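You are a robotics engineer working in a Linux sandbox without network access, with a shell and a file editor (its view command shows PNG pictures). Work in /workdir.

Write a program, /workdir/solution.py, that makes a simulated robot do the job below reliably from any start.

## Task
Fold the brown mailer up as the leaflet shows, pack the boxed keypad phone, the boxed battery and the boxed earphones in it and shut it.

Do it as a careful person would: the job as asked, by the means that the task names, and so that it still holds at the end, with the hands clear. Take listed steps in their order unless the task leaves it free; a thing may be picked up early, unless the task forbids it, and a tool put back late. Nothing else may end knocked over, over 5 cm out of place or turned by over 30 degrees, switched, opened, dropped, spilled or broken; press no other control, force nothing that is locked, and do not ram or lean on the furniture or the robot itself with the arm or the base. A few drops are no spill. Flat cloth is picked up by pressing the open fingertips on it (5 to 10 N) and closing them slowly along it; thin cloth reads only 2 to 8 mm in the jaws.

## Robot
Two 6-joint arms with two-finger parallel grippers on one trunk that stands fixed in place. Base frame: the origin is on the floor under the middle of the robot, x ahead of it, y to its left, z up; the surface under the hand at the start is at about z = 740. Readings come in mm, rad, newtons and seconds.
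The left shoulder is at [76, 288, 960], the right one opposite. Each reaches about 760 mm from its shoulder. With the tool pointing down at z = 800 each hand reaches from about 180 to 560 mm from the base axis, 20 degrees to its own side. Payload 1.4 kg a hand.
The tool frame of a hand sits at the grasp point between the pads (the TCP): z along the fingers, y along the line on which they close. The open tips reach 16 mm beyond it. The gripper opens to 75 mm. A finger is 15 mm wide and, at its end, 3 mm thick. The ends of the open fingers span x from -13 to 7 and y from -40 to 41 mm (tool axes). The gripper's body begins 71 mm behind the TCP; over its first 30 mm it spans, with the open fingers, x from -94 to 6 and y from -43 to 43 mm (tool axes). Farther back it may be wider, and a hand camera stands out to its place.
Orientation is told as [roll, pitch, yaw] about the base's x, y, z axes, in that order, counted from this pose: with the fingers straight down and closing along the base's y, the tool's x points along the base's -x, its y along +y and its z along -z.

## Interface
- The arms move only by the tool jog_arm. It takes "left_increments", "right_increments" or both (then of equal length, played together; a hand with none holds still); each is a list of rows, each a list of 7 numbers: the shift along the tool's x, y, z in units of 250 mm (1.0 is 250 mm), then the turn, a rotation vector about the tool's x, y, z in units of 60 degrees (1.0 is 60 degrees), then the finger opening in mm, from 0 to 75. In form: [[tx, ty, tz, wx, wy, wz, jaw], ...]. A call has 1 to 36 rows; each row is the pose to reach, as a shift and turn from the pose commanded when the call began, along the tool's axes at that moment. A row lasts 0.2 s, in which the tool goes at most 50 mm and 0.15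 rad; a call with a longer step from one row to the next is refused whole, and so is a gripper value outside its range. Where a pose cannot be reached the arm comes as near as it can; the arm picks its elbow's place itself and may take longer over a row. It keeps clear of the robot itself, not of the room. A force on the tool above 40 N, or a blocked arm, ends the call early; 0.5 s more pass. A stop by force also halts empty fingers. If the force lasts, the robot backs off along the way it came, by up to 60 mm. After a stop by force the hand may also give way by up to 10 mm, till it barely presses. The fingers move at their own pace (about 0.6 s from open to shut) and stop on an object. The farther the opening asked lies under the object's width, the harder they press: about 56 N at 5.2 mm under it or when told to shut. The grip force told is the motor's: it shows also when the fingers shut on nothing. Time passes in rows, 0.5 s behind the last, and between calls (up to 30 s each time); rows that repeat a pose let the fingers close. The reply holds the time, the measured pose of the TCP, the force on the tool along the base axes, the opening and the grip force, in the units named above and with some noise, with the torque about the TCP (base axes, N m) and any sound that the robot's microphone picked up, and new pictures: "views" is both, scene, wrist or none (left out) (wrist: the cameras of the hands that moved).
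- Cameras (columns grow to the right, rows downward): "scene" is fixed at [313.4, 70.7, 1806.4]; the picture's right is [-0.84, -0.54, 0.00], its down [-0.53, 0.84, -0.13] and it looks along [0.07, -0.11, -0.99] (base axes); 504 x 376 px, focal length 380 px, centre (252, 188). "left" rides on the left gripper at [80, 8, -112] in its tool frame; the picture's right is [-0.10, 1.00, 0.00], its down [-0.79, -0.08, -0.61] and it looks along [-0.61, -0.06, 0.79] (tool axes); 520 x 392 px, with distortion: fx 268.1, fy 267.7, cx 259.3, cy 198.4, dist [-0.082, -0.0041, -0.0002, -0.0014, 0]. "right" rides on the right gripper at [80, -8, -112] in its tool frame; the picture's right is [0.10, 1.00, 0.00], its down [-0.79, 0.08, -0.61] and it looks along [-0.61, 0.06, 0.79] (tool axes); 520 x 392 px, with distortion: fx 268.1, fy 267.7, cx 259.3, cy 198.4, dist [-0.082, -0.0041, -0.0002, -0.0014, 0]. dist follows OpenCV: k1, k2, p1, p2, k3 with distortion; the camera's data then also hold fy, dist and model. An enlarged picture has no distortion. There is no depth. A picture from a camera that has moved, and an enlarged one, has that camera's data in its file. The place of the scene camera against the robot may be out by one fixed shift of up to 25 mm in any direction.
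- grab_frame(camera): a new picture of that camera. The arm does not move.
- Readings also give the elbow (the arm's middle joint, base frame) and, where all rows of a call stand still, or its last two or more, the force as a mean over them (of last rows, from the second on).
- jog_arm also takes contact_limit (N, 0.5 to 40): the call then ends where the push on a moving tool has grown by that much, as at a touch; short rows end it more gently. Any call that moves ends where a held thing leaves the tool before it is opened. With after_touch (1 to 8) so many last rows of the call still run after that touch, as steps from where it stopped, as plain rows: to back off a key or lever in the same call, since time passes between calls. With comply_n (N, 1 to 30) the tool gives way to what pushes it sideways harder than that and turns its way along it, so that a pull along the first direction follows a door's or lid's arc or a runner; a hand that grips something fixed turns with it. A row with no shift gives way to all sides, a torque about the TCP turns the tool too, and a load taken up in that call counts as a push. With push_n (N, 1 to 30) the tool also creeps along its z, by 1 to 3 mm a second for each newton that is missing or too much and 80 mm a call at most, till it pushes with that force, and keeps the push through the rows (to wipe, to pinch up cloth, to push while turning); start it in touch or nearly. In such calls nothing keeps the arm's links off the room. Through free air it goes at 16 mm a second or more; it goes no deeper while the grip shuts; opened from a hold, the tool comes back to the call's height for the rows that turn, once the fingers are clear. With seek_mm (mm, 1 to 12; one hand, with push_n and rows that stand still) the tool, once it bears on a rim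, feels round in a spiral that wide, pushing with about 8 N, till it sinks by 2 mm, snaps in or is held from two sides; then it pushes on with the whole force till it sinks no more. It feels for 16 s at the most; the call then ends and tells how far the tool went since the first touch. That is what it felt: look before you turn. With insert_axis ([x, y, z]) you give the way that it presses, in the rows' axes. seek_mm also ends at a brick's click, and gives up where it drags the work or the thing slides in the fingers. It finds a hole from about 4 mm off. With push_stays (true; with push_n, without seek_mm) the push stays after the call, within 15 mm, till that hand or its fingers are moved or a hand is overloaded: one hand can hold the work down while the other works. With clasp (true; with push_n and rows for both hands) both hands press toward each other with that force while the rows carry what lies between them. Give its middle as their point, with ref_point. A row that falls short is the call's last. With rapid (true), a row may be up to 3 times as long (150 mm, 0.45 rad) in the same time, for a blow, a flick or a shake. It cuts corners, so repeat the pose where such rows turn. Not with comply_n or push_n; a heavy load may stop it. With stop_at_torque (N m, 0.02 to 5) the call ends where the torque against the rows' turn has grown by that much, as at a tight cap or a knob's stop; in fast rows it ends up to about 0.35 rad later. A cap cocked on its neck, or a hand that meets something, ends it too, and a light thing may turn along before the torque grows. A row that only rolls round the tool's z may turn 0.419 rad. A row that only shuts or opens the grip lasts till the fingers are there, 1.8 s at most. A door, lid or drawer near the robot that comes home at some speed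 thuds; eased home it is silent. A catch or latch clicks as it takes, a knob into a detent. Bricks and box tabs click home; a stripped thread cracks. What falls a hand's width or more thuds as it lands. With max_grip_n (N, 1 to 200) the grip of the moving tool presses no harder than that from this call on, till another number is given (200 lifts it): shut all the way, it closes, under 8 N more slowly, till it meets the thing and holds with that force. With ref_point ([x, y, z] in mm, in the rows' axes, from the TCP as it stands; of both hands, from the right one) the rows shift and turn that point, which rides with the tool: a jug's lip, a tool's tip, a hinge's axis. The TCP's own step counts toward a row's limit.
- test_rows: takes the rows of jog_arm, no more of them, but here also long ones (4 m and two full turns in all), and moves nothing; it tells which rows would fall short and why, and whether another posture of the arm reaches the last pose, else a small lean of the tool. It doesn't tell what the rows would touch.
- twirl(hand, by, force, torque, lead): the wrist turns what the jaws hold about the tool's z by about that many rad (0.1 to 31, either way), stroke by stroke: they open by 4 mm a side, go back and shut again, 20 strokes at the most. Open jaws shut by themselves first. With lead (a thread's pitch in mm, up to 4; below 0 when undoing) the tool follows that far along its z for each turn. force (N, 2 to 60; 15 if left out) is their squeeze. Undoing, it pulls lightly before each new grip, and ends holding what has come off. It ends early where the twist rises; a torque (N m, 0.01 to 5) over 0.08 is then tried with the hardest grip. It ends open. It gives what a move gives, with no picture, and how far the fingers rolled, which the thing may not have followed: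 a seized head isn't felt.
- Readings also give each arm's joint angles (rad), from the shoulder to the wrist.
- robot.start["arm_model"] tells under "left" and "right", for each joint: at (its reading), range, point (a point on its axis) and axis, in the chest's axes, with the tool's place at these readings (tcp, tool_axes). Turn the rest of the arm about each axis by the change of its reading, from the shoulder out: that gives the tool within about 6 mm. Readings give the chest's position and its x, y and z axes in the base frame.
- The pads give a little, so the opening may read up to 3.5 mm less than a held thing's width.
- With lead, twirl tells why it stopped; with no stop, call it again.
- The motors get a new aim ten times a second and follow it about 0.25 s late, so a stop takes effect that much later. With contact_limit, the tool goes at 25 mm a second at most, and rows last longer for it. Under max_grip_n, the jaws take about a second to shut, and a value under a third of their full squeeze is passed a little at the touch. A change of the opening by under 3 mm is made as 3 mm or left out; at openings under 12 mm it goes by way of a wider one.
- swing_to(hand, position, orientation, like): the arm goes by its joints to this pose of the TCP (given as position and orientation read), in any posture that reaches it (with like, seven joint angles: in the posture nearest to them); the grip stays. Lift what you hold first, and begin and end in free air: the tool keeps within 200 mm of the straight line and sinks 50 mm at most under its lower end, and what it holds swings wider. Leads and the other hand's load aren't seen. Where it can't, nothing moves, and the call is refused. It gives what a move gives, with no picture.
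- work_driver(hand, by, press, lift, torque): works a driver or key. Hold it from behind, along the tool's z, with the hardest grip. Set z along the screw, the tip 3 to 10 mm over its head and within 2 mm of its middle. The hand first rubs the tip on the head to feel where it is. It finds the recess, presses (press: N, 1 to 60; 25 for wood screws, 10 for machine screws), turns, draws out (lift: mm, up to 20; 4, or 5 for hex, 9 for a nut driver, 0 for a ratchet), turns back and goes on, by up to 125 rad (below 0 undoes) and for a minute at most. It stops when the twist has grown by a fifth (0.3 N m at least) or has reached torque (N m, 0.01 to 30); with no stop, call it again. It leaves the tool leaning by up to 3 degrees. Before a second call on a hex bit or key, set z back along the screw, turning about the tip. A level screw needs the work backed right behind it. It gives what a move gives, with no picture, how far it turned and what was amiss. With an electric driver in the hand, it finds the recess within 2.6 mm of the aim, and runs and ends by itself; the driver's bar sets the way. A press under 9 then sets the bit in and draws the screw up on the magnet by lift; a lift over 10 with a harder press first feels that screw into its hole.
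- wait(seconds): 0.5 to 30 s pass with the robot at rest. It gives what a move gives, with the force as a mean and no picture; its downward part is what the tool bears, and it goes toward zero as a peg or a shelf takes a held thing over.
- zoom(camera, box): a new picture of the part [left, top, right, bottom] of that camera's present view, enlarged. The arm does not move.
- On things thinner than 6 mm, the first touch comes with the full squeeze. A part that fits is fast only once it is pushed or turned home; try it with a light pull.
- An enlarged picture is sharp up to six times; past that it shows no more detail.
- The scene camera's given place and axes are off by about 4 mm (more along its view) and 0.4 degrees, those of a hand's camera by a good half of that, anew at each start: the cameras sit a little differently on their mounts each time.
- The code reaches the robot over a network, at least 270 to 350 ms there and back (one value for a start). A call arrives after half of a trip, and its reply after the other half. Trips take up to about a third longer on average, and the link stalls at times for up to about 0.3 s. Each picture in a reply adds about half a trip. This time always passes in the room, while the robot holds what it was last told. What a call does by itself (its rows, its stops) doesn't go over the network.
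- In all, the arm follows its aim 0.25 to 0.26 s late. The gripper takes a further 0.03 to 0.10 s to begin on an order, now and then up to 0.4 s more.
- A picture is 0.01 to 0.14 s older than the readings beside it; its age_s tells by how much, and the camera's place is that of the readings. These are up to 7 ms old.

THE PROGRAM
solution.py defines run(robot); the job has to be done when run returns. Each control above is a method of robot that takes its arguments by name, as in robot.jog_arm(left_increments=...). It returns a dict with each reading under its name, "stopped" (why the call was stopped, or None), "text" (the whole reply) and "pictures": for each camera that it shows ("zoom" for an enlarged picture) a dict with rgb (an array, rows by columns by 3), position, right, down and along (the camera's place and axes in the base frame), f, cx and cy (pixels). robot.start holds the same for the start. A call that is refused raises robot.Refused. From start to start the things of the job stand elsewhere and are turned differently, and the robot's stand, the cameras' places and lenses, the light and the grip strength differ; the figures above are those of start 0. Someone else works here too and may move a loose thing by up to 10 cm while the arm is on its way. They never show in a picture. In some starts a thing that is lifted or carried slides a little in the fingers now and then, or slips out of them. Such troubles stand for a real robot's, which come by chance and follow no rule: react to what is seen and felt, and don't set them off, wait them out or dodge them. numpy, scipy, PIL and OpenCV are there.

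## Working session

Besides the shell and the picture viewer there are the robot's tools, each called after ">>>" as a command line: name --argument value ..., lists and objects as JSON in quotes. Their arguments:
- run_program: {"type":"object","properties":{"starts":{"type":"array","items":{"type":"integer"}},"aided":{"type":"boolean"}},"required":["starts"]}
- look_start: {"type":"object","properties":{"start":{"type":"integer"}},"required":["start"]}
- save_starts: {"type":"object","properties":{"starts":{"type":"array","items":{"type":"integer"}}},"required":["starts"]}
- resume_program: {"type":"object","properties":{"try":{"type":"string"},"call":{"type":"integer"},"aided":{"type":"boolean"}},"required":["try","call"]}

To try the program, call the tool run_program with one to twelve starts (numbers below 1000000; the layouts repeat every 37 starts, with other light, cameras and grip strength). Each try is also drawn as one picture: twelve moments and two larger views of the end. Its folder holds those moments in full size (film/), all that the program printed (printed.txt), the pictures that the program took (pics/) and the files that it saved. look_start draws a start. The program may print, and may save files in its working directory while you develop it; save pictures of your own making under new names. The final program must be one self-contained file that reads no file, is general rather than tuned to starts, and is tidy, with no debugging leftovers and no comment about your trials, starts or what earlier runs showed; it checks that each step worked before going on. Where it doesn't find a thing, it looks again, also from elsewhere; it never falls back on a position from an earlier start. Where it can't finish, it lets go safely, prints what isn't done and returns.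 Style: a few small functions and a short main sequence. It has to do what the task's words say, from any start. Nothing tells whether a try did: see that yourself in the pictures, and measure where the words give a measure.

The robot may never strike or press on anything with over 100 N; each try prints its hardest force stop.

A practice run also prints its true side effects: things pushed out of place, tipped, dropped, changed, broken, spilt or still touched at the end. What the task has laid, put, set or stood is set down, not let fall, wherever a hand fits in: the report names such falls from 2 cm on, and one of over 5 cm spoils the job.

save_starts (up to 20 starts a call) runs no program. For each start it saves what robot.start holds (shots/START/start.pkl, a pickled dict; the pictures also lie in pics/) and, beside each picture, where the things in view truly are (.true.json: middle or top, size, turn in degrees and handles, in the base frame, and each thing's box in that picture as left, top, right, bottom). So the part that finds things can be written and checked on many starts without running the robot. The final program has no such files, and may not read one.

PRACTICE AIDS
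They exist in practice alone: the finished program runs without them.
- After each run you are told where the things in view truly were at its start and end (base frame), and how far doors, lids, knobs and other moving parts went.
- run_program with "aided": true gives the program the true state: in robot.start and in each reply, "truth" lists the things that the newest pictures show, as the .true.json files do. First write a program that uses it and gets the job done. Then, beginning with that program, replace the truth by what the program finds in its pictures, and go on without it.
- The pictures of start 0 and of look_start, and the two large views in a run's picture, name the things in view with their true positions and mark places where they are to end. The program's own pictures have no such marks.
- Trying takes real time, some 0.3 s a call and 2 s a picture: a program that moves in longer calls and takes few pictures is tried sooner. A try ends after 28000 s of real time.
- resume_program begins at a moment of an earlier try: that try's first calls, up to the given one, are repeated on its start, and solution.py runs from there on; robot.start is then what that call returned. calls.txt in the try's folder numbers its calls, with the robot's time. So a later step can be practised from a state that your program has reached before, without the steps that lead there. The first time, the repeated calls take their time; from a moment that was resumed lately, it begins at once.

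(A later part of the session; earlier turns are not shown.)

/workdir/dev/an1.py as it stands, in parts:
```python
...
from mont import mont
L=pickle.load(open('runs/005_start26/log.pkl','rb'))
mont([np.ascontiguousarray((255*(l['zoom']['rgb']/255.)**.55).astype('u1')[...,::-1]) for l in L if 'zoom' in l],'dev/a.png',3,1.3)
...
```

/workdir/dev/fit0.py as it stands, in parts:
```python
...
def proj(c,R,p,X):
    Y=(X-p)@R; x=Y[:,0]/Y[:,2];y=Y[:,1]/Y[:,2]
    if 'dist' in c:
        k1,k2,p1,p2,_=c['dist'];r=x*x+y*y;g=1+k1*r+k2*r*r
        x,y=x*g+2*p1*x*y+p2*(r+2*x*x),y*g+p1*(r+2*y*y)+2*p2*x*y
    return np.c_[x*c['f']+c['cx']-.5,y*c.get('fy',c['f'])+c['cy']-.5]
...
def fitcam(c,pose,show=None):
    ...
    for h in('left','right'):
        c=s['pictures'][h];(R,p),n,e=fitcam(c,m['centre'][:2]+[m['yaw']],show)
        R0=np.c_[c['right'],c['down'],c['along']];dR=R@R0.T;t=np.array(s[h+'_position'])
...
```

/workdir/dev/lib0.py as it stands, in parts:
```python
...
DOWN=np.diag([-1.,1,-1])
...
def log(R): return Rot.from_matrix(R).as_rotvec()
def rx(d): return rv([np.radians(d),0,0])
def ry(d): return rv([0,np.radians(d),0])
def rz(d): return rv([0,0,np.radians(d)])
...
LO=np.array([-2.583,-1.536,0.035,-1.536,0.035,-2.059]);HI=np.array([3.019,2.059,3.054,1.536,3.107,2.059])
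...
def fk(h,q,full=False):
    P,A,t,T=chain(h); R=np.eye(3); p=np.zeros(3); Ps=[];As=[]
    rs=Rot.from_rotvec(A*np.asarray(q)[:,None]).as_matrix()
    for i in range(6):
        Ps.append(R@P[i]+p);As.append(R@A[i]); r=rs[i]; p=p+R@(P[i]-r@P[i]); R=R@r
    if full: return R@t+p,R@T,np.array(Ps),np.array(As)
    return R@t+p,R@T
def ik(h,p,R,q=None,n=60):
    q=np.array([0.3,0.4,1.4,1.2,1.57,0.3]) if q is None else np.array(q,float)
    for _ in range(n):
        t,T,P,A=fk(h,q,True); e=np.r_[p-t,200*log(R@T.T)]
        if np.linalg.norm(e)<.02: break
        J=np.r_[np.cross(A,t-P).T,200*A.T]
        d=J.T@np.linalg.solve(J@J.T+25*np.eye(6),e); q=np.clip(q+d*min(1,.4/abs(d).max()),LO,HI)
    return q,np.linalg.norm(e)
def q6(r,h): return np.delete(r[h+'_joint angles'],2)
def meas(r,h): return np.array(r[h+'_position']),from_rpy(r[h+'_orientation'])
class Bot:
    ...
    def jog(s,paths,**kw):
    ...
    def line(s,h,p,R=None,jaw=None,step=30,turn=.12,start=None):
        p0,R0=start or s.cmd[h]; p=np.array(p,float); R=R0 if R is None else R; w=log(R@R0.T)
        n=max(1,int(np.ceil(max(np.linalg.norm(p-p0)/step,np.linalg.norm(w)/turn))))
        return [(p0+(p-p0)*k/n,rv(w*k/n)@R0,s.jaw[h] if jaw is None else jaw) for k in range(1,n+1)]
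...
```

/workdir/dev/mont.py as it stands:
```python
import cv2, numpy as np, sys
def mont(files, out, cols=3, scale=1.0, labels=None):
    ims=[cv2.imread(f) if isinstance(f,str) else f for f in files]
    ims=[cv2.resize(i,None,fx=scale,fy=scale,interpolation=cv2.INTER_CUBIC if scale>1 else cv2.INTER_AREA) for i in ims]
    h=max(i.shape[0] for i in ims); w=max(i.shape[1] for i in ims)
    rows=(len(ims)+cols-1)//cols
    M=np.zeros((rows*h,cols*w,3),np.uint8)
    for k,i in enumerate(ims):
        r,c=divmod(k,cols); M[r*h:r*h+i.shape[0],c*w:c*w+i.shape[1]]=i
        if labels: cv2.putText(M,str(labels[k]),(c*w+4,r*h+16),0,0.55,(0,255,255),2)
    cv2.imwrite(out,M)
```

View /workdir/dev/a.png

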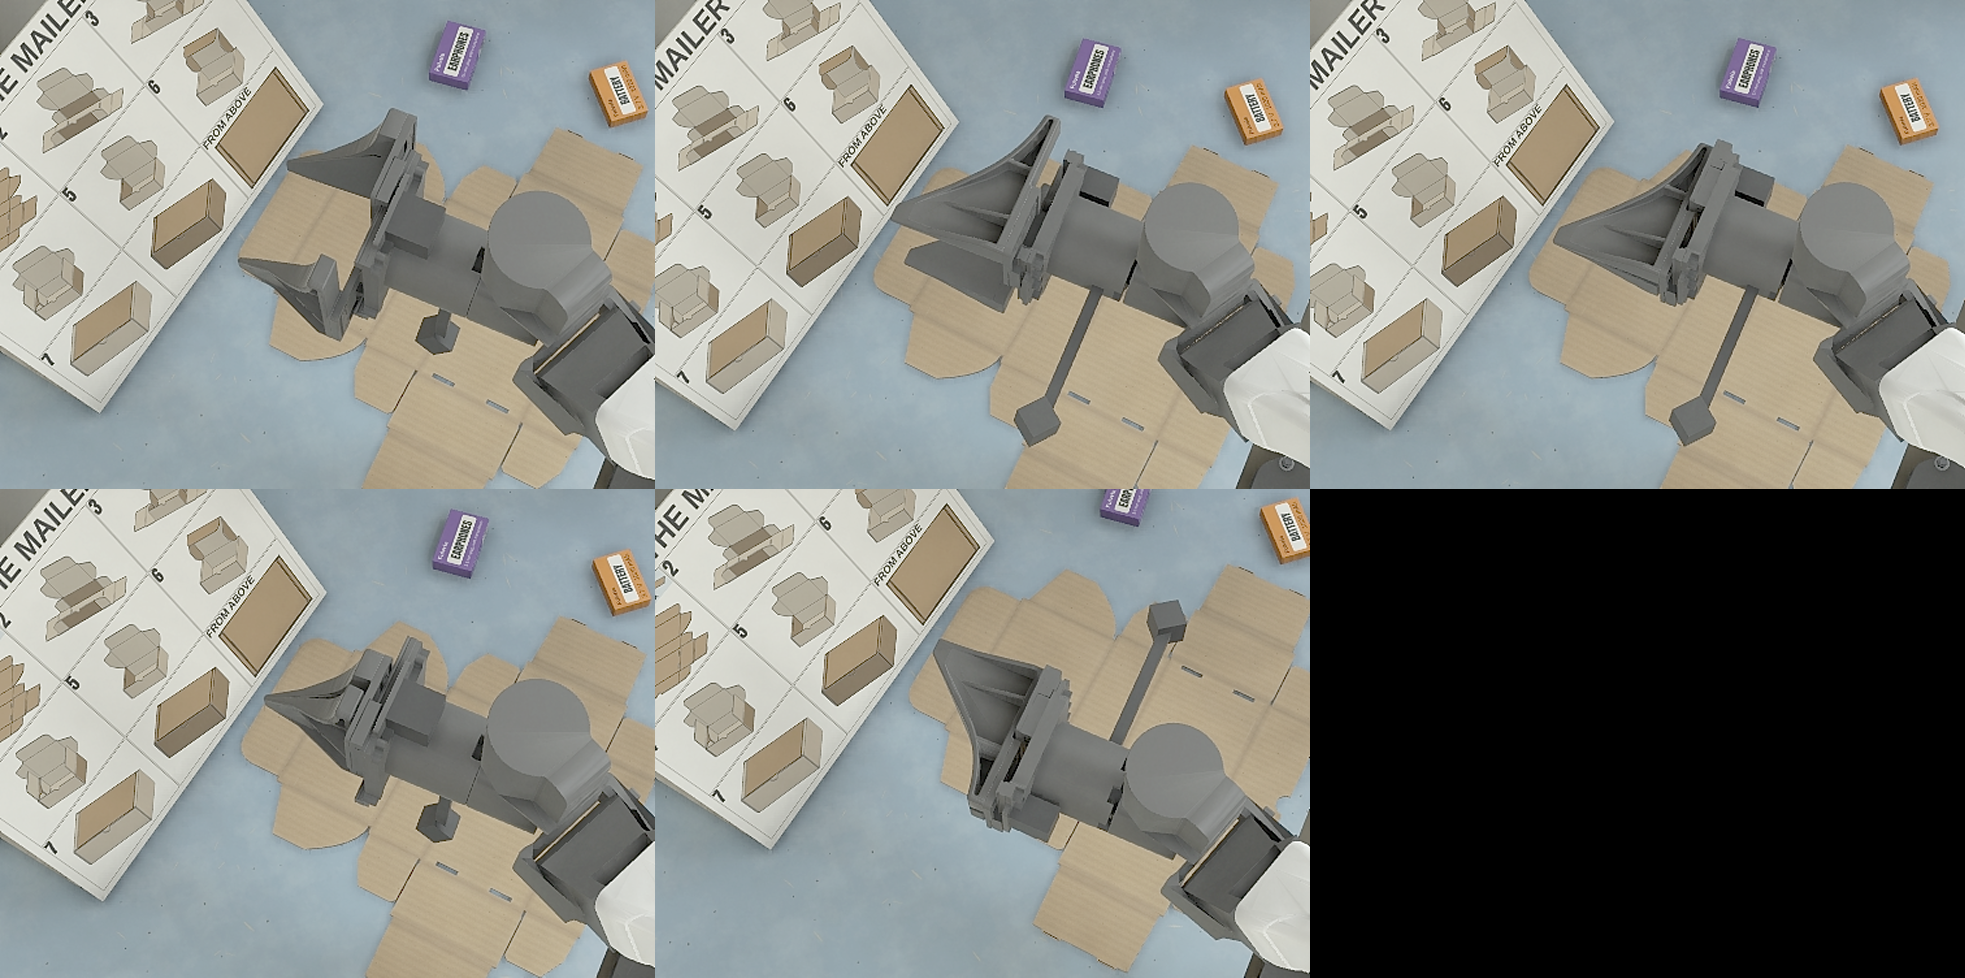

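```bash
cd /workdir; cat > dev/an3.py <<'E'
import sys; sys.path.insert(0,'dev')
from fit0 import *
from lib0 import *
from mont import mont
L=pickle.load(open('runs/005_start26/log.pkl','rb'))
c=L[1]['pictures']['scene'];(Rs,ps),n,e=fitcam(c,[440,18,-93.9]);print(ps-c['position'],n,e)
ims=[]
for l,ax,off in ((L[-3],0,0),(L[-1],0,0),(L[-5],1,-5),(L[-2],1,-5)):
    t,T=fk('left',q6(l,'left')+np.radians([.65,0,0,-4.57,1.77,-.59]));t=t+[-20.66,.71,3]
    s=4;A,Z=np.meshgrid(np.arange(-110,100,1/s),np.arange(-130,30,1/s))
    X=np.zeros(A.shape+(3,));X[...,ax]=A;X[...,2]=Z;X[...,1-ax]=off
    u=proj(l['zoom'],Rs,ps,X.reshape(-1,3)@T.T+t).reshape(A.shape+(2,)).astype('f4')
    im=cv2.remap((255*(l['zoom']['rgb']/255.)**.55).astype('u1')[...,::-1],u[...,0],u[...,1],cv2.INTER_CUBIC)
    for a in range(-100,100,20): cv2.line(im,((a+110)*s,0),((a+110)*s,999),(0,0,255) if a==0 else (0,160,0),1);cv2.putText(im,str(a),((a+110)*s,12),0,.4,(0,0,255))
    for z in range(-120,30,20): cv2.line(im,(0,(z+130)*s),(999,(z+130)*s),(0,0,255) if z==0 else (0,160,0),1);cv2.putText(im,str(z),(0,(z+130)*s),0,.4,(0,0,255))
    ims.append(im);print(T.T@(ps-t)/np.linalg.norm(ps-t))
mont(ims,'dev/a.png',2)
E
python3 dev/an3.py
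```

```text
[ 7.79 -8.86 -6.61] 361 0.24427767330860084
[ 0.29  0.93 -0.23]
[-0.31 -0.92 -0.22]
[-0.92  0.3  -0.23]
[-0.92  0.3  -0.24]
```

View /workdir/dev/a.png

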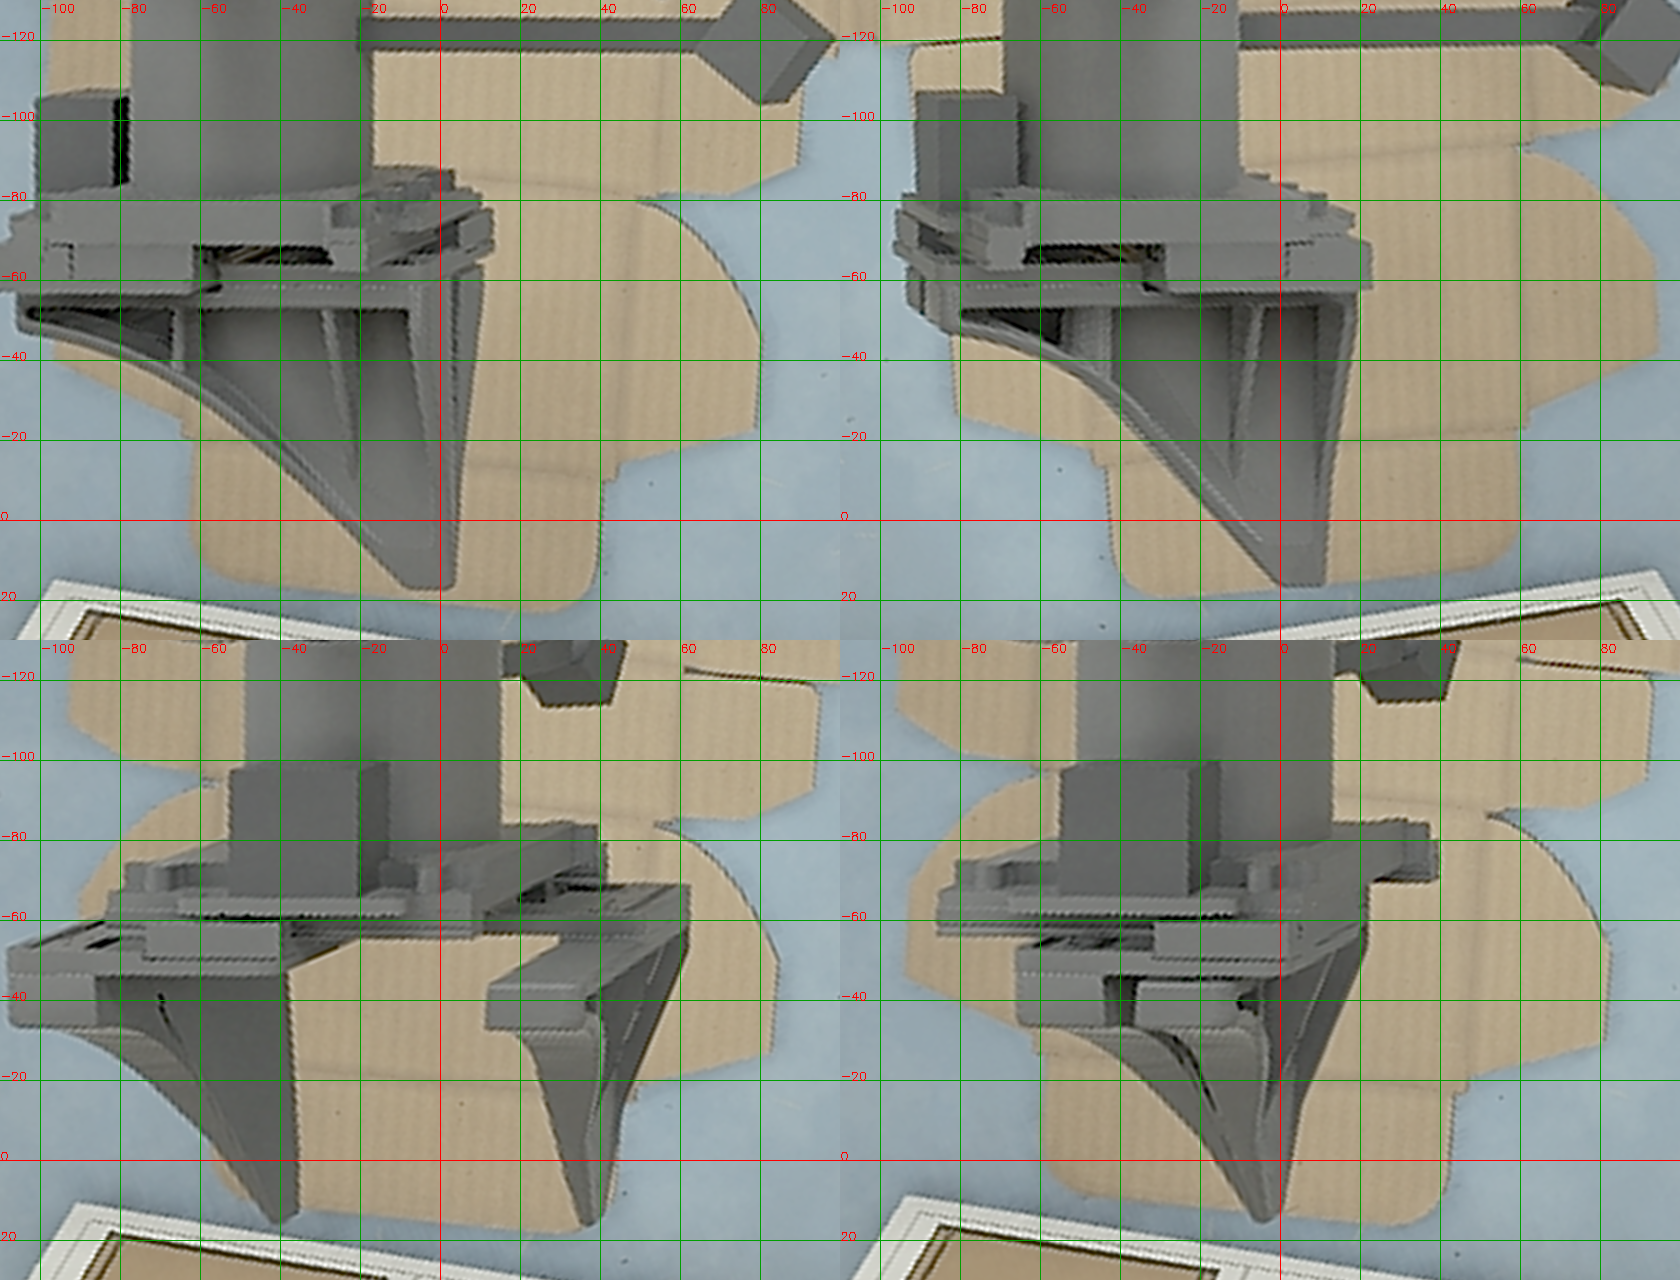

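```bash
cd /workdir; pip list 2>/dev/null | head -40; which gcc g++ cc clang; cat > dev/lib1.py <<'E'
SH={'left':'L','right':'R'}
class Cal(Bot):
    """true poses in, with joint offsets"""
    def __init__(s,robot,cal):
        super().__init__(robot); s.cal=cal; s.goal={h:s.true(h) for h in cal}; s.qc={h:q6(s.last,h) for h in cal}
    def true(s,h,r=None):
        q=ik(h,*meas(r or s.last,h),q6(r or s.last,h))[0]
        t,T=fk(h,q+s.cal[h][0]); return t+s.cal[h][1],T
    def tocmd(s,h,p,R):
        q,e=ik(h,p-s.cal[h][1],R,s.qc[h]+s.cal[h][0]); q=q-s.cal[h][0]; s.qc[h]=q
        if e>1 or (q<LO).any() or (q>HI).any(): print('UNREACH',h,p,round(e,1),q)
        return fk(h,np.clip(q,LO,HI))
    def move(s,ways,step=25,hold=0,**kw):
        """ways: hand -> list of (point, R, jaw, toolpoint)"""
        paths={}
        for h,ws in ways.items():
            path=[]; 
            for w in ws:
                p,R,jaw=w[:3]; tp=np.array(w[3] if len(w)>3 else [0,0,16.]); p0,R0=s.goal[h]
                for a,A,j in s.line(h,p,R,jaw,step,start=(p0+R0@tp,R0)): path.append((*s.tocmd(h,a-A@tp,A),j))
                s.goal[h]=(np.array(p)-R@tp,R)
            full=[];prev=s.cmd[h]
            for a,A,j in path: full+=s.line(h,a,A,j,48,.145,prev); prev=(a,A)
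            paths[h]=full+[full[-1]]*hold
        r=s.jog(paths,**kw)
        if r['stopped']:
            for h in ways: s.goal[h]=s.true(h); s.qc[h]=q6(r,h)
        return r
    def tip(s,h,tp=(0,0,16.)):
        p,R=s.true(h); return p+R@np.array(tp)
def state(r):
    o={}
    for t in r.get('truth') or []:
        n=t['name']
        if n=='brown mailer': o['M']=(*t['centre'],t['yaw'],t['tilt'])
        elif 'now' in t and abs(t['now'])>.4: o[''.join(w[0] for w in n.split()[2:])]=t['now']
    return ' '.join(f'{k}={v}' for k,v in sorted(o.items()))
CAL26={'left':(np.radians([.65,0,0,-4.57,1.77,-.59]),np.array([-20.66,.71,3])),'right':(np.radians([.02,.14,-.05,2.13,1.6,-.65]),np.array([5.6,2.88,-2.22]))}
def frame(x,y,yaw):
    Rb=rz(yaw); return lambda u,v,z: Rb@np.array([u,v,z*1.])+[x,y,740]
E
cat > dev/e2.py <<'E'
def run(robot):
    b=Cal(robot,CAL26); W=frame(440,18,-93.9)
    def rep(tag,h,tp=(0,0,16.)):
        t=rz(93.9)@(b.tip(h,tp)-W(0,0,0)); g=rz(93.9)@(b.goal[h][0]+b.goal[h][1]@np.array(tp)-W(0,0,0))
        print(tag,SH[h],'goal',g.round(1),'is',t.round(1),'F',b.last[h+'_force'],state(b.last))
    RR=rz(30)@ry(-10)@DOWN
    RL=rz(-4)@rx(-40)@DOWN; tp=(1,20+1.5,16)
    b.move({'right':[(W(30,0,60),RR,0)],'left':[(W(-245,0,40),RL,40,tp)]},hold=2)
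    for z in (15,8,3,-2,-7,-12,-17):
        b.move({'right':[(W(30,0,z),RR,0)]},hold=2); rep('press','right')
    for z in (10,4,0,-3):
        b.move({'left':[(W(-245,0,z),RL,40,tp)]},hold=2); rep('down','left',tp)
    for u in (-235,-228,-220,-210,-200):
        b.move({'left':[(W(u,0,-3),RL,40,tp)]},step=5,hold=2); rep('in','left',tp)
    robot.grab_frame(camera='left')
    for u,z in ((-200,4),(-200,12),(-198,20),(-194,30),(-185,45),(-160,60),(-130,70),(-100,70)):
        b.move({'left':[(W(u,0,z),RL,40,tp)]},step=5,hold=2,views='both'); rep('up','left',tp)
    b.move({'left':[(W(-200,0,100),RL,40,tp)]},views='both'); rep('off','left',tp)
    for t in (2,10,30):
        robot.wait(seconds=t); print(state(robot.grab_frame(camera='scene')))
E
cat dev/lib0.py dev/lib1.py dev/e2.py > solution.py
```

```text
which: no gcc in (/usr/local/sbin:/usr/local/bin:/usr/sbin:/usr/bin:/sbin:/bin)
which: no g++ in (/usr/local/sbin:/usr/local/bin:/usr/sbin:/usr/bin:/sbin:/bin)
which: no cc in (/usr/local/sbin:/usr/local/bin:/usr/sbin:/usr/bin:/sbin:/bin)
which: no clang in (/usr/local/sbin:/usr/local/bin:/usr/sbin:/usr/bin:/sbin:/bin)
```

>>> run_program --starts '[26]' --aided true

```text
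start 26: the program ran to its end; ended at 97 s after 33 calls; force stops 0; side effects: post mailer is still touched; picture: runs/006_start26/film.png
truly, at the start (base frame, mm): brown mailer middle [440.0, 18.0, 741.0], turned -94.0 degrees; boxed keypad phone middle [380.0, 378.0, 749.0], turned -12.0 degrees; brown mailer inside top [444.0, 18.0, 743.0], turned -94.0 degrees; boxed battery middle [430.0, -277.0, 748.0], turned -48.0 degrees; boxed earphones middle [615.0, -252.0, 748.0], turned -84.0 degrees; brown mailer left front ear middle [359.0, 145.0, 741.0], turned to -0.0 degrees (shut 90.0, open 0.0); brown mailer front wall middle [350.0, 24.0, 741.0], turned to 0.0 degrees (shut 90.0, open 0.0); brown mailer right front ear middle [343.0, -97.0, 741.0], turned to -0.0 degrees (shut 90.0, open 0.0); brown mailer left outer wall middle [449.0, 148.0, 741.0], turned to -0.0 degrees (shut 90.0, open 0.0); brown mailer left wall top middle [451.0, 183.0, 741.0], turned to 0.0 degrees (shut 90.0, open 0.0); brown mailer right wall top middle [429.0, -146.0, 741.0], turned to 0.0 degrees (shut 90.0, open 0.0); brown mailer left inner wall middle [454.0, 217.0, 741.0], turned to 0.0 degrees (shut 90.0, open 0.0); brown mailer right outer wall middle [432.0, -111.0, 741.0], turned to -0.0 degrees (shut 90.0, open 0.0); brown mailer right inner wall middle [427.0, -180.0, 741.0], turned to 0.0 degrees (shut 90.0, open 0.0); brown mailer left back ear middle [537.0, 133.0, 741.0], turned to 0.0 degrees (shut 90.0, open 0.0); brown mailer back wall middle [531.0, 12.0, 741.0], turned to -0.0 degrees (shut 90.0, open 0.0)
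truly, at the end (base frame, mm): brown mailer middle [442.0, 10.0, 741.0], turned -94.0 degrees; boxed keypad phone middle [380.0, 378.0, 749.0], turned -12.0 degrees; brown mailer inside top [446.0, 10.0, 743.0], turned -94.0 degrees; boxed battery middle [430.0, -277.0, 748.0], turned -48.0 degrees; boxed earphones middle [615.0, -252.0, 748.0], turned -84.0 degrees; brown mailer front wall middle [351.0, 16.0, 742.0], turned to 0.1 degrees (shut 90.0, open 0.0); brown mailer back wall middle [532.0, 4.0, 741.0], turned to 0.0 degrees (shut 90.0, open 0.0); brown mailer right outer wall middle [433.0, -119.0, 742.0], turned to 0.0 degrees (shut 90.0, open 0.0); brown mailer left inner wall middle [455.0, 209.0, 742.0], turned to 0.7 degrees (shut 90.0, open 0.0); brown mailer left wall top middle [452.0, 175.0, 742.0], turned to 0.6 degrees (shut 90.0, open 0.0); brown mailer right front ear middle [345.0, -105.0, 742.0], turned to 0.0 degrees (shut 90.0, open 0.0); brown mailer right back ear middle [523.0, -116.0, 742.0], turned to 0.0 degrees (shut 90.0, open 0.0); brown mailer right wall top middle [431.0, -154.0, 742.0], turned to -0.0 degrees (shut 90.0, open 0.0); brown mailer left outer wall middle [450.0, 140.0, 742.0], turned to 0.1 degrees (shut 90.0, open 0.0); brown mailer left back ear middle [538.0, 125.0, 742.0], turned to 0.0 degrees (shut 90.0, open 0.0); brown mailer left front ear middle [361.0, 137.0, 742.0], turned to -0.0 degrees (shut 90.0, open 0.0)
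truly, parts that move: brown mailer left front ear turns from 90 (shut) to 0 (open) degrees: -0 at the start, -0 to -0 on the way, -0 at the end; brown mailer front wall turns from 90 (shut) to 0 (open) degrees: 0 at the start, 0 to 0.1 on the way, 0.1 at the end; brown mailer right front ear turns from 90 (shut) to 0 (open) degrees: -0 at the start, -0 to -0 on the way, 0 at the end; brown mailer left outer wall turns from 90 (shut) to 0 (open) degrees: -0 at the start, -0 to 2.2 on the way, 0.1 at the end; brown mailer left wall top turns from 90 (shut) to 0 (open) degrees: 0 at the start, 0 to 2.1 on the way, 0.6 at the end; brown mailer right wall top turns from 90 (shut) to 0 (open) degrees: 0 at the start, 0 to 0 on the way, -0 at the end; brown mailer left inner wall turns from 90 (shut) to 0 (open) degrees: 0 at the start, 0 to 1.9 on the way, 0.7 at the end; brown mailer right outer wall turns from 90 (shut) to 0 (open) degrees: -0 at the start, -0 to -0 on the way, 0 at the end
29.5  1.6  2.9] F [0.4, 0.9, 3.9] M=(440.0, 18.0, 741.0, -94.0, 0)
press R goal [ 30.   0. -12.] is [29.1  1.3  2.4] F [-0.3, -0.6, 5.2] M=(440.0, 18.0, 741.0, -94.0, 0)
press R goal [ 30.   0. -17.] is [29.6  1.7  2. ] F [-2.6, -1.3, 6.5] M=(440.0, 18.0, 741.0, -94.0, 0)
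down L goal [-245.    0.   10.] is [-245.4    0.6   11.4] F [0.3, 0.0, 0.4] M=(440.0, 18.0, 741.0, -94.0, 0)
down L goal [-245.    0.    4.] is [-245.4    0.5    5.7] F [-0.1, -0.1, 0.1] M=(440.0, 18.0, 741.0, -94.0, 0)
down L goal [-245.    0.    0.] is [-245.6    0.4    1.6] F [-0.8, -0.1, 1.0] M=(440.0, 18.0, 741.0, -94.0, 0)
down L goal [-245.    0.   -3.] is [-245.4    0.6    1.6] F [-1.5, 1.1, 2.6] M=(440.0, 18.0, 741.0, -94.0, 0)
in L goal [-235.   -0.   -3.] is [-242.9    1.2    1.5] F [2.1, 3.8, 1.1] M=(440.0, 18.0, 741.0, -94.0, 0)
in L goal [-228.    0.   -3.] is [-236.     3.1    1.6] F [2.5, 1.8, 2.0] M=(440.0, 18.0, 741.0, -94.0, 0)
in L goal [-220.    0.   -3.] is [-229.3    4.2    1.5] F [0.1, 2.3, 2.3] M=(440.0, 18.0, 741.0, -94.0, 0)
in L goal [-210.   -0.   -3.] is [-228.1    5.     1.7] F [0.8, 4.9, 2.6] M=(441.0, 18.0, 741.0, -94.0, 0)
in L goal [-200.   -0.   -3.] is [-221.4    6.4    1.7] F [2.1, 5.7, 3.1] M=(441.0, 11.0, 741.0, -94.0, 0)
up L goal [-200.   -0.    4.] is [-220.8    5.9    1.8] F [2.9, 5.4, 0.7] M=(441.0, 11.0, 741.0, -94.0, 0)
up L goal [-200.   -0.   12.] is [-220.8    5.4    3.8] F [1.2, 5.0, -0.6] M=(441.0, 10.0, 741.0, -94.0, 0) low=0.8
up L goal [-198.   -0.   20.] is [-220.2    5.5   11.4] F [1.1, 5.6, -1.2] M=(441.0, 10.0, 741.0, -94.0, 0) liw=1.9 low=2.2 lwt=2.1
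up L goal [-194.    0.   30.] is [-195.3    0.    24.5] F [1.6, -0.3, -0.7] M=(441.0, 10.0, 741.0, -94.0, 0) liw=0.7 lwt=0.6
up L goal [-185.   -0.   45.] is [-187.7   -0.4   40.2] F [1.6, -0.4, -0.6] M=(441.0, 10.0, 741.0, -94.0, 0) liw=0.7 lwt=0.6
up L goal [-160.   -0.   60.] is [-162.3   -0.9   57. ] F [2.1, -0.6, -0.5] M=(441.0, 10.0, 741.0, -94.0, 0) liw=0.7 lwt=0.6
up L goal [-130.   -0.   70.] is [-132.6   -1.    67.7] F [2.0, 0.8, -0.3] M=(441.0, 10.0, 741.0, -94.0, 0) liw=0.7 lwt=0.6
up L goal [-100.    0.   70.] is [-100.6   -1.3   67.4] F [1.0, 0.7, -0.2] M=(441.0, 10.0, 741.0, -94.0, 0) liw=0.7 lwt=0.6
off L goal [-200.   -0.  100.] is [-198.9   -0.9  101.4] F [3.6, -0.1, -0.4] M=(441.0, 10.0, 741.0, -94.0, 0) liw=0.7 lwt=0.6
M=(441.0, 10.0, 741.0, -94.0, 0) liw=0.7 lwt=0.6
M=(441.0, 10.0, 741.0, -94.0, 0) liw=0.7 lwt=0.6
M=(442.0, 10.0, 741.0, -94.0, 0) liw=0.7 lwt=0.6
```

```bash
cd /workdir; head -5 runs/006_start26/printed.txt; ls runs/006_start26/pics | grep png | tr '\n' ' '; stat -c '%y %n' runs/006_start26/pics/*.png | cut -c12-20,36- | sed -n '1p;4,12p;$p'; python3 -c "
import sys,glob; sys.path.insert(0,'dev')
from mont import *
f=sorted(glob.glob('runs/006_start26/pics/*left*.png'))
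g=sorted(glob.glob('runs/006_start26/pics/*scene*.png'))
mont([f[1],f[4],f[5],g[3]],'dev/a.png',2,1.6)
"
```

```text
press R goal [30.  0. 15.] is [29.7  0.7 16. ] F [1.1, -0.7, 0.0] M=(440.0, 18.0, 741.0, -94.0, 0)
press R goal [30.  0.  8.] is [29.3  1.  10. ] F [-0.2, -0.3, -0.2] M=(440.0, 18.0, 741.0, -94.0, 0)
press R goal [30.  0.  3.] is [29.1  1.3  5.8] F [-0.3, -0.1, 0.3] M=(440.0, 18.0, 741.0, -94.0, 0)
press R goal [30.  0. -2.] is [29.6  1.7  3.2] F [1.0, 0.5, 1.6] M=(440.0, 18.0, 741.0, -94.0, 0)
press R goal [30.  0. -7.] is [29.5  1.6  2.9] F [0.4, 0.9, 3.9] M=(440.0, 18.0, 741.0, -94.0, 0)
000_left.png 000_right.png 000_scene.png 023_left.png 024_left.png 024_scene.png 025_left.png 025_scene.png 026_left.png 026_scene.png 027_left.png 027_scene.png 028_left.png 028_scene.png 029_left.png 029_scene.png 030_left.png 030_scene.png 031_left.png 031_scene.png 032_left.png 032_scene.png 034_scene.png 037_scene.png 040_scene.png 00:00:00. runs/006_start26/pics/000_left.png
00:00:00. runs/006_start26/pics/023_left.png
00:00:00. runs/006_start26/pics/024_left.png
00:00:00. runs/006_start26/pics/024_scene.png
00:00:00. runs/006_start26/pics/025_left.png
00:00:00. runs/006_start26/pics/025_scene.png
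00:00:00. runs/006_start26/pics/026_left.png
00:00:00. runs/006_start26/pics/026_scene.png
00:00:00. runs/006_start26/pics/027_left.png
00:00:00. runs/006_start26/pics/027_scene.png
00:00:00. runs/006_start26/pics/040_scene.png
```

View /workdir/dev/a.png

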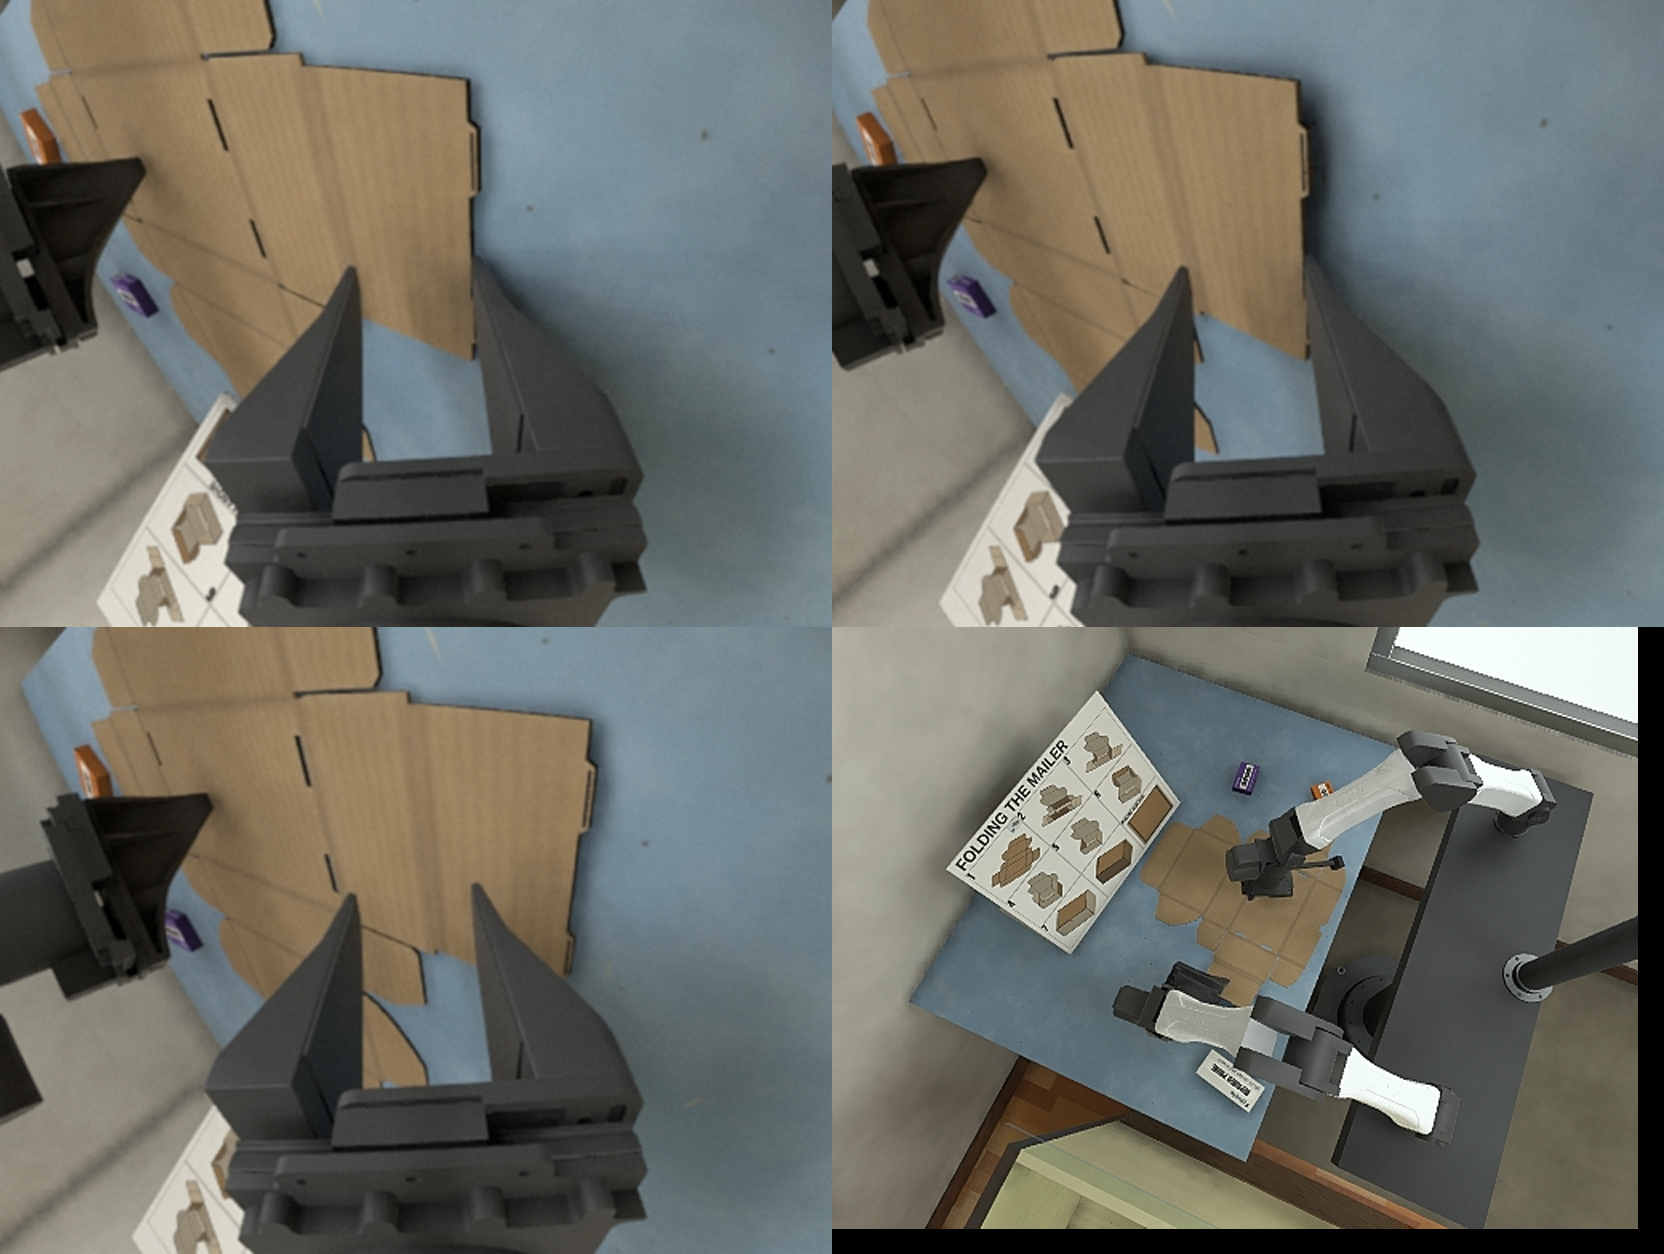

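```bash
cd /workdir; cat > dev/e3.py <<'E'
import time
def run(robot):
    b=Cal(robot,CAL26); W=frame(440,18,-93.9); T0=time.time()
    def rep(tag,h,tp=(0,0,16.)):
        t=rz(93.9)@(b.tip(h,tp)-W(0,0,0)); g=rz(93.9)@(b.goal[h][0]+b.goal[h][1]@np.array(tp)-W(0,0,0))
        print('%.0f/%.0f'%(time.time()-T0,b.last['time']),tag,'g',g.round(0),'is',t.round(1),'F',b.last[h+'_force'],state(b.last))
    RR=rz(30)@ry(-10)@DOWN
    RL=rz(-4)@rx(-20)@DOWN; tp=(1,20+1.5,16)
    b.move({'right':[(W(50,0,60),RR,0),(W(50,0,-30),RR,0)],'left':[(W(-245,0,40),RL,40,tp)]},hold=2); rep('press','right')
    def L(tag,*pts,step=8,R=None,**kw):
        b.move({'left':[(W(u,0,z),RL if R is None else R,40,tp) for u,z in pts]},step=step,**kw); rep(tag,'left',tp)
    for k in range(2):
        L('in',(-240,8),(-240,-3),(-212,-3))
        L('up',(-212,10))
        L('up',(-214,16))
        L('back',(-240,12))
    L('in',(-240,-3),(-212,-3))
    L('in',(-200,-2))
    for p in ((-200,15),(-190,35),(-170,50),(-150,55)): L('arc',p)
    for k,u in enumerate((-125,-100,-80,-55,-30)):
        L('fold',(u,50),step=15)
        L('off',(u-70,50),step=25,views='scene' if k==2 else 'none')
    for t in (2,10,30):
        print(time.time()-T0,state(robot.wait(seconds=t)))
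E
cat dev/lib0.py dev/lib1.py dev/e3.py > solution.py
```

```text
(no output)
```

>>> run_program --starts '[26]' --aided true

```text
start 26: the program ran to its end; ended at 89 s after 28 calls; force stops 0; side effects: post mailer is still touched; picture: runs/007_start26/film.png
truly, at the start (base frame, mm): brown mailer middle [440.0, 18.0, 741.0], turned -94.0 degrees; boxed keypad phone middle [380.0, 378.0, 749.0], turned -12.0 degrees; brown mailer inside top [444.0, 18.0, 743.0], turned -94.0 degrees; boxed battery middle [430.0, -277.0, 748.0], turned -48.0 degrees; boxed earphones middle [615.0, -252.0, 748.0], turned -84.0 degrees; brown mailer left front ear middle [359.0, 145.0, 741.0], turned to -0.0 degrees (shut 90.0, open 0.0); brown mailer front wall middle [350.0, 24.0, 741.0], turned to 0.0 degrees (shut 90.0, open 0.0); brown mailer right front ear middle [343.0, -97.0, 741.0], turned to -0.0 degrees (shut 90.0, open 0.0); brown mailer left outer wall middle [449.0, 148.0, 741.0], turned to -0.0 degrees (shut 90.0, open 0.0); brown mailer left wall top middle [451.0, 183.0, 741.0], turned to 0.0 degrees (shut 90.0, open 0.0); brown mailer right wall top middle [429.0, -146.0, 741.0], turned to 0.0 degrees (shut 90.0, open 0.0); brown mailer left inner wall middle [454.0, 217.0, 741.0], turned to 0.0 degrees (shut 90.0, open 0.0); brown mailer right outer wall middle [432.0, -111.0, 741.0], turned to -0.0 degrees (shut 90.0, open 0.0); brown mailer right inner wall middle [427.0, -180.0, 741.0], turned to 0.0 degrees (shut 90.0, open 0.0); brown mailer left back ear middle [537.0, 133.0, 741.0], turned to 0.0 degrees (shut 90.0, open 0.0); brown mailer back wall middle [531.0, 12.0, 741.0], turned to -0.0 degrees (shut 90.0,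 open 0.0)
truly, at the end (base frame, mm): brown mailer middle [441.0, 18.0, 741.0], turned -94.0 degrees; boxed keypad phone middle [380.0, 378.0, 749.0], turned -12.0 degrees; brown mailer inside top [445.0, 18.0, 743.0], turned -94.0 degrees; boxed battery middle [430.0, -277.0, 748.0], turned -48.0 degrees; boxed earphones middle [615.0, -252.0, 748.0], turned -84.0 degrees; brown mailer left outer wall middle [449.0, 148.0, 742.0], turned to 0.1 degrees (shut 90.0, open 0.0); brown mailer right outer wall middle [432.0, -111.0, 742.0], turned to 0.0 degrees (shut 90.0, open 0.0); brown mailer left inner wall middle [453.0, 200.0, 770.0], turned to 56.1 degrees (shut 90.0, open 0.0); brown mailer left wall top middle [452.0, 183.0, 742.0], turned to 6.7 degrees (shut 90.0, open 0.0); brown mailer back wall middle [531.0, 12.0, 741.0], turned to 0.0 degrees (shut 90.0, open 0.0); brown mailer front wall middle [351.0, 24.0, 742.0], turned to 0.1 degrees (shut 90.0, open 0.0); brown mailer left back ear middle [538.0, 133.0, 742.0], turned to 0.0 degrees (shut 90.0, open 0.0); brown mailer right back ear middle [522.0, -108.0, 742.0], turned to 0.0 degrees (shut 90.0, open 0.0); brown mailer left front ear middle [360.0, 145.0, 742.0], turned to -0.0 degrees (shut 90.0, open 0.0); brown mailer right wall top middle [430.0, -146.0, 742.0], turned to -0.0 degrees (shut 90.0, open 0.0); brown mailer right front ear middle [344.0, -97.0, 742.0], turned to 0.0 degrees (shut 90.0, open 0.0)
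truly, parts that move: brown mailer left front ear turns from 90 (shut) to 0 (open) degrees: -0 at the start, -0 to -0 on the way, -0 at the end; brown mailer front wall turns from 90 (shut) to 0 (open) degrees: 0 at the start, 0 to 0.1 on the way, 0.1 at the end; brown mailer right front ear turns from 90 (shut) to 0 (open) degrees: -0 at the start, -0 to -0 on the way, 0 at the end; brown mailer left outer wall turns from 90 (shut) to 0 (open) degrees: -0 at the start, -0 to 11.4 on the way, 0.1 at the end; brown mailer left wall top turns from 90 (shut) to 0 (open) degrees: 0 at the start, 0 to 21.5 on the way, 6.7 at the end; brown mailer right wall top turns from 90 (shut) to 0 (open) degrees: 0 at the start, 0 to 0 on the way, -0 at the end; brown mailer left inner wall turns from 90 (shut) to 0 (open) degrees: 0 at the start, 0 to 99.4 on the way, 56.1 at the end; brown mailer right outer wall turns from 90 (shut) to 0 (open) degrees: -0 at the start, -0 to -0 on the way, 0 at the end
8.4    1.7   10.4] F [-0.6, 2.2, -2.3] M=(440.0, 18.0, 741.0, -94.0, 0) liw=1.5 low=3.8 lwt=1.8
31/17 back g [-240.   -0.   12.] is [-241.9    1.    13.7] F [-0.2, -0.7, 1.0] M=(440.0, 18.0, 741.0, -94.0, 0) liw=1.2 lwt=1.1
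34/20 in g [-212.   -0.   -3.] is [-228.7    2.     0.7] F [6.6, 4.9, 1.5] M=(440.0, 18.0, 741.0, -94.0, 0) liw=1.2 lwt=1.1
37/21 in g [-200.   -0.   -2.] is [-227.9    1.7    0.6] F [-1.6, 6.4, 4.0] M=(440.0, 18.0, 741.0, -94.0, 0) liw=1.1 lwt=1.1
40/22 arc g [-200.   -0.   15.] is [-227.8    1.6    8.2] F [0.8, 6.2, -0.8] M=(440.0, 18.0, 741.0, -94.0, 0) liw=1.3 low=2.8 lwt=1.6
43/24 arc g [-190.    0.   35.] is [-221.6    1.6   30.6] F [-4.2, 6.5, 1.0] M=(440.0, 18.0, 741.0, -94.0, 0) liw=11.5 low=3.0 lwt=11.7
46/25 arc g [-170.   -0.   50.] is [-188.2    2.1   49.3] F [-2.2, 3.4, 2.2] M=(441.0, 18.0, 741.0, -94.0, 0) liw=45.5 low=1.0 lwt=21.5
50/27 arc g [-150.    0.   55.] is [-163.6    1.9   53.4] F [0.7, 2.3, 0.0] M=(441.0, 18.0, 741.0, -94.0, 0) liw=69.2 low=6.2 lwt=21.1
52/28 fold g [-125.    0.   50.] is [-138.8    1.8   49.9] F [-3.1, 3.6, 0.1] M=(441.0, 18.0, 741.0, -94.0, 0) liw=99.4 low=11.4 lwt=21.1
54/30 off g [-195.   -0.   50.] is [-197.4    2.5   47.3] F [2.3, -0.7, 0.2] M=(441.0, 18.0, 741.0, -94.0, 0) liw=51.3 low=1.2 lwt=8.7
59/32 fold g [-100.    0.   50.] is [-103.     1.    50.5] F [-3.5, 0.9, -2.1] M=(441.0, 18.0, 741.0, -94.0, 0) liw=56.4 lwt=6.7
62/34 off g [-170.   -0.   50.] is [-171.1    1.    46.5] F [-4.5, -0.2, 0.0] M=(441.0, 18.0, 741.0, -94.0, 0) liw=56.1 lwt=6.7
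65/36 fold g [-80.  -0.  50.] is [-81.4  -0.3  51.3] F [-4.7, 2.5, -0.6] M=(441.0, 18.0, 741.0, -94.0, 0) liw=56.1 lwt=6.7
68/37 off g [-150.    0.   50.] is [-149.4    1.5   47.9] F [4.4, -1.6, -2.2] M=(441.0, 18.0, 741.0, -94.0, 0) liw=56.1 lwt=6.7
72/40 fold g [-55.  -0.  50.] is [-61.    0.4  51.7] F [-4.8, 3.6, -0.1] M=(441.0, 18.0, 741.0, -94.0, 0) liw=56.1 lwt=6.7
74/41 off g [-125.    0.   50.] is [-125.    -0.5   48.5] F [7.6, -1.9, -1.5] M=(441.0, 18.0, 741.0, -94.0, 0) liw=56.1 lwt=6.7
78/43 fold g [-30.  -0.  50.] is [-60.8  -0.4  52.8] F [-3.0, 2.6, 1.4] M=(441.0, 18.0, 741.0, -94.0, 0) liw=56.1 lwt=6.7
82/44 off g [-100.    0.   50.] is [-122.3    0.3   48.5] F [1.2, -0.5, 0.2] M=(441.0, 18.0, 741.0, -94.0, 0) liw=56.1 lwt=6.7
81.94590401649475 M=(441.0, 18.0, 741.0, -94.0, 0) liw=56.1 lwt=6.7
85.79435610771179 M=(441.0, 18.0, 741.0, -94.0, 0) liw=56.1 lwt=6.7
100.65840005874634 M=(441.0, 18.0, 741.0, -94.0, 0) liw=56.1 lwt=6.7
```

```bash
cd /workdir; head -c 1500 $(ls -d runs/* | tail -1)/printed.txt
```

```text
5/4 press g [ 50.  -0. -30.] is [48.8  1.7  0.9] F [-1.6, -1.6, 12.7] M=(440.0, 18.0, 741.0, -94.0, 0)
10/7 in g [-212.   -0.   -3.] is [-229.3    3.7    0.4] F [-0.6, 4.2, 3.1] M=(440.0, 18.0, 741.0, -94.0, 0)
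13/8 up g [-212.   -0.   10.] is [-229.     3.     3.8] F [2.6, 3.3, -1.0] M=(440.0, 18.0, 741.0, -94.0, 0) low=1.2
16/9 up g [-214.   -0.   16.] is [-229.1    2.8   11. ] F [0.8, 3.2, 0.3] M=(440.0, 18.0, 741.0, -94.0, 0) liw=1.1 low=3.0 lwt=1.4
19/11 back g [-240.   -0.   12.] is [-240.8    0.1   13.9] F [-1.2, 0.5, 0.8] M=(440.0, 18.0, 741.0, -94.0, 0) liw=1.1 lwt=1.2
23/13 in g [-212.   -0.   -3.] is [-228.7    2.     1. ] F [2.2, 4.9, 2.5] M=(440.0, 18.0, 741.0, -94.0, 0) liw=1.1 lwt=1.2
26/15 up g [-212.   -0.   10.] is [-228.6    1.6    4.9] F [6.6, 3.3, -1.9] M=(440.0, 18.0, 741.0, -94.0, 0) liw=1.1 low=1.9 lwt=1.2
28/16 up g [-214.   -0.   16.] is [-228.4    1.7   10.4] F [-0.6, 2.2, -2.3] M=(440.0, 18.0, 741.0, -94.0, 0) liw=1.5 low=3.8 lwt=1.8
31/17 back g [-240.   -0.   12.] is [-241.9    1.    13.7] F [-0.2, -0.7, 1.0] M=(440.0, 18.0, 741.0, -94.0, 0) liw=1.2 lwt=1.1
34/20 in g [-212.   -0.   -3.] is [-228.7    2.     0.7] F [6.6, 4.9, 1.5] M=(440.0, 18.0, 741.0, -94.0, 0) liw=1.2 lwt=1.1
37/21 in g [-200.   -0.   -2.] is [-227.9    1.7    0.6] F [-1.6, 6.4, 4.0] M=(440.0, 18.0, 741.0, -94.0, 0) liw=1.1 lwt=1.1
40/22 arc g [-200.   -0.   15.] is [-227.8    1.6    8.2] F [0.8, 6.2, -0.8] M=(440.0, 18.0, 741.0, -94.0, 0) liw=1.3 low=2.8 lwt=1.6
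43/24 arc g [
```

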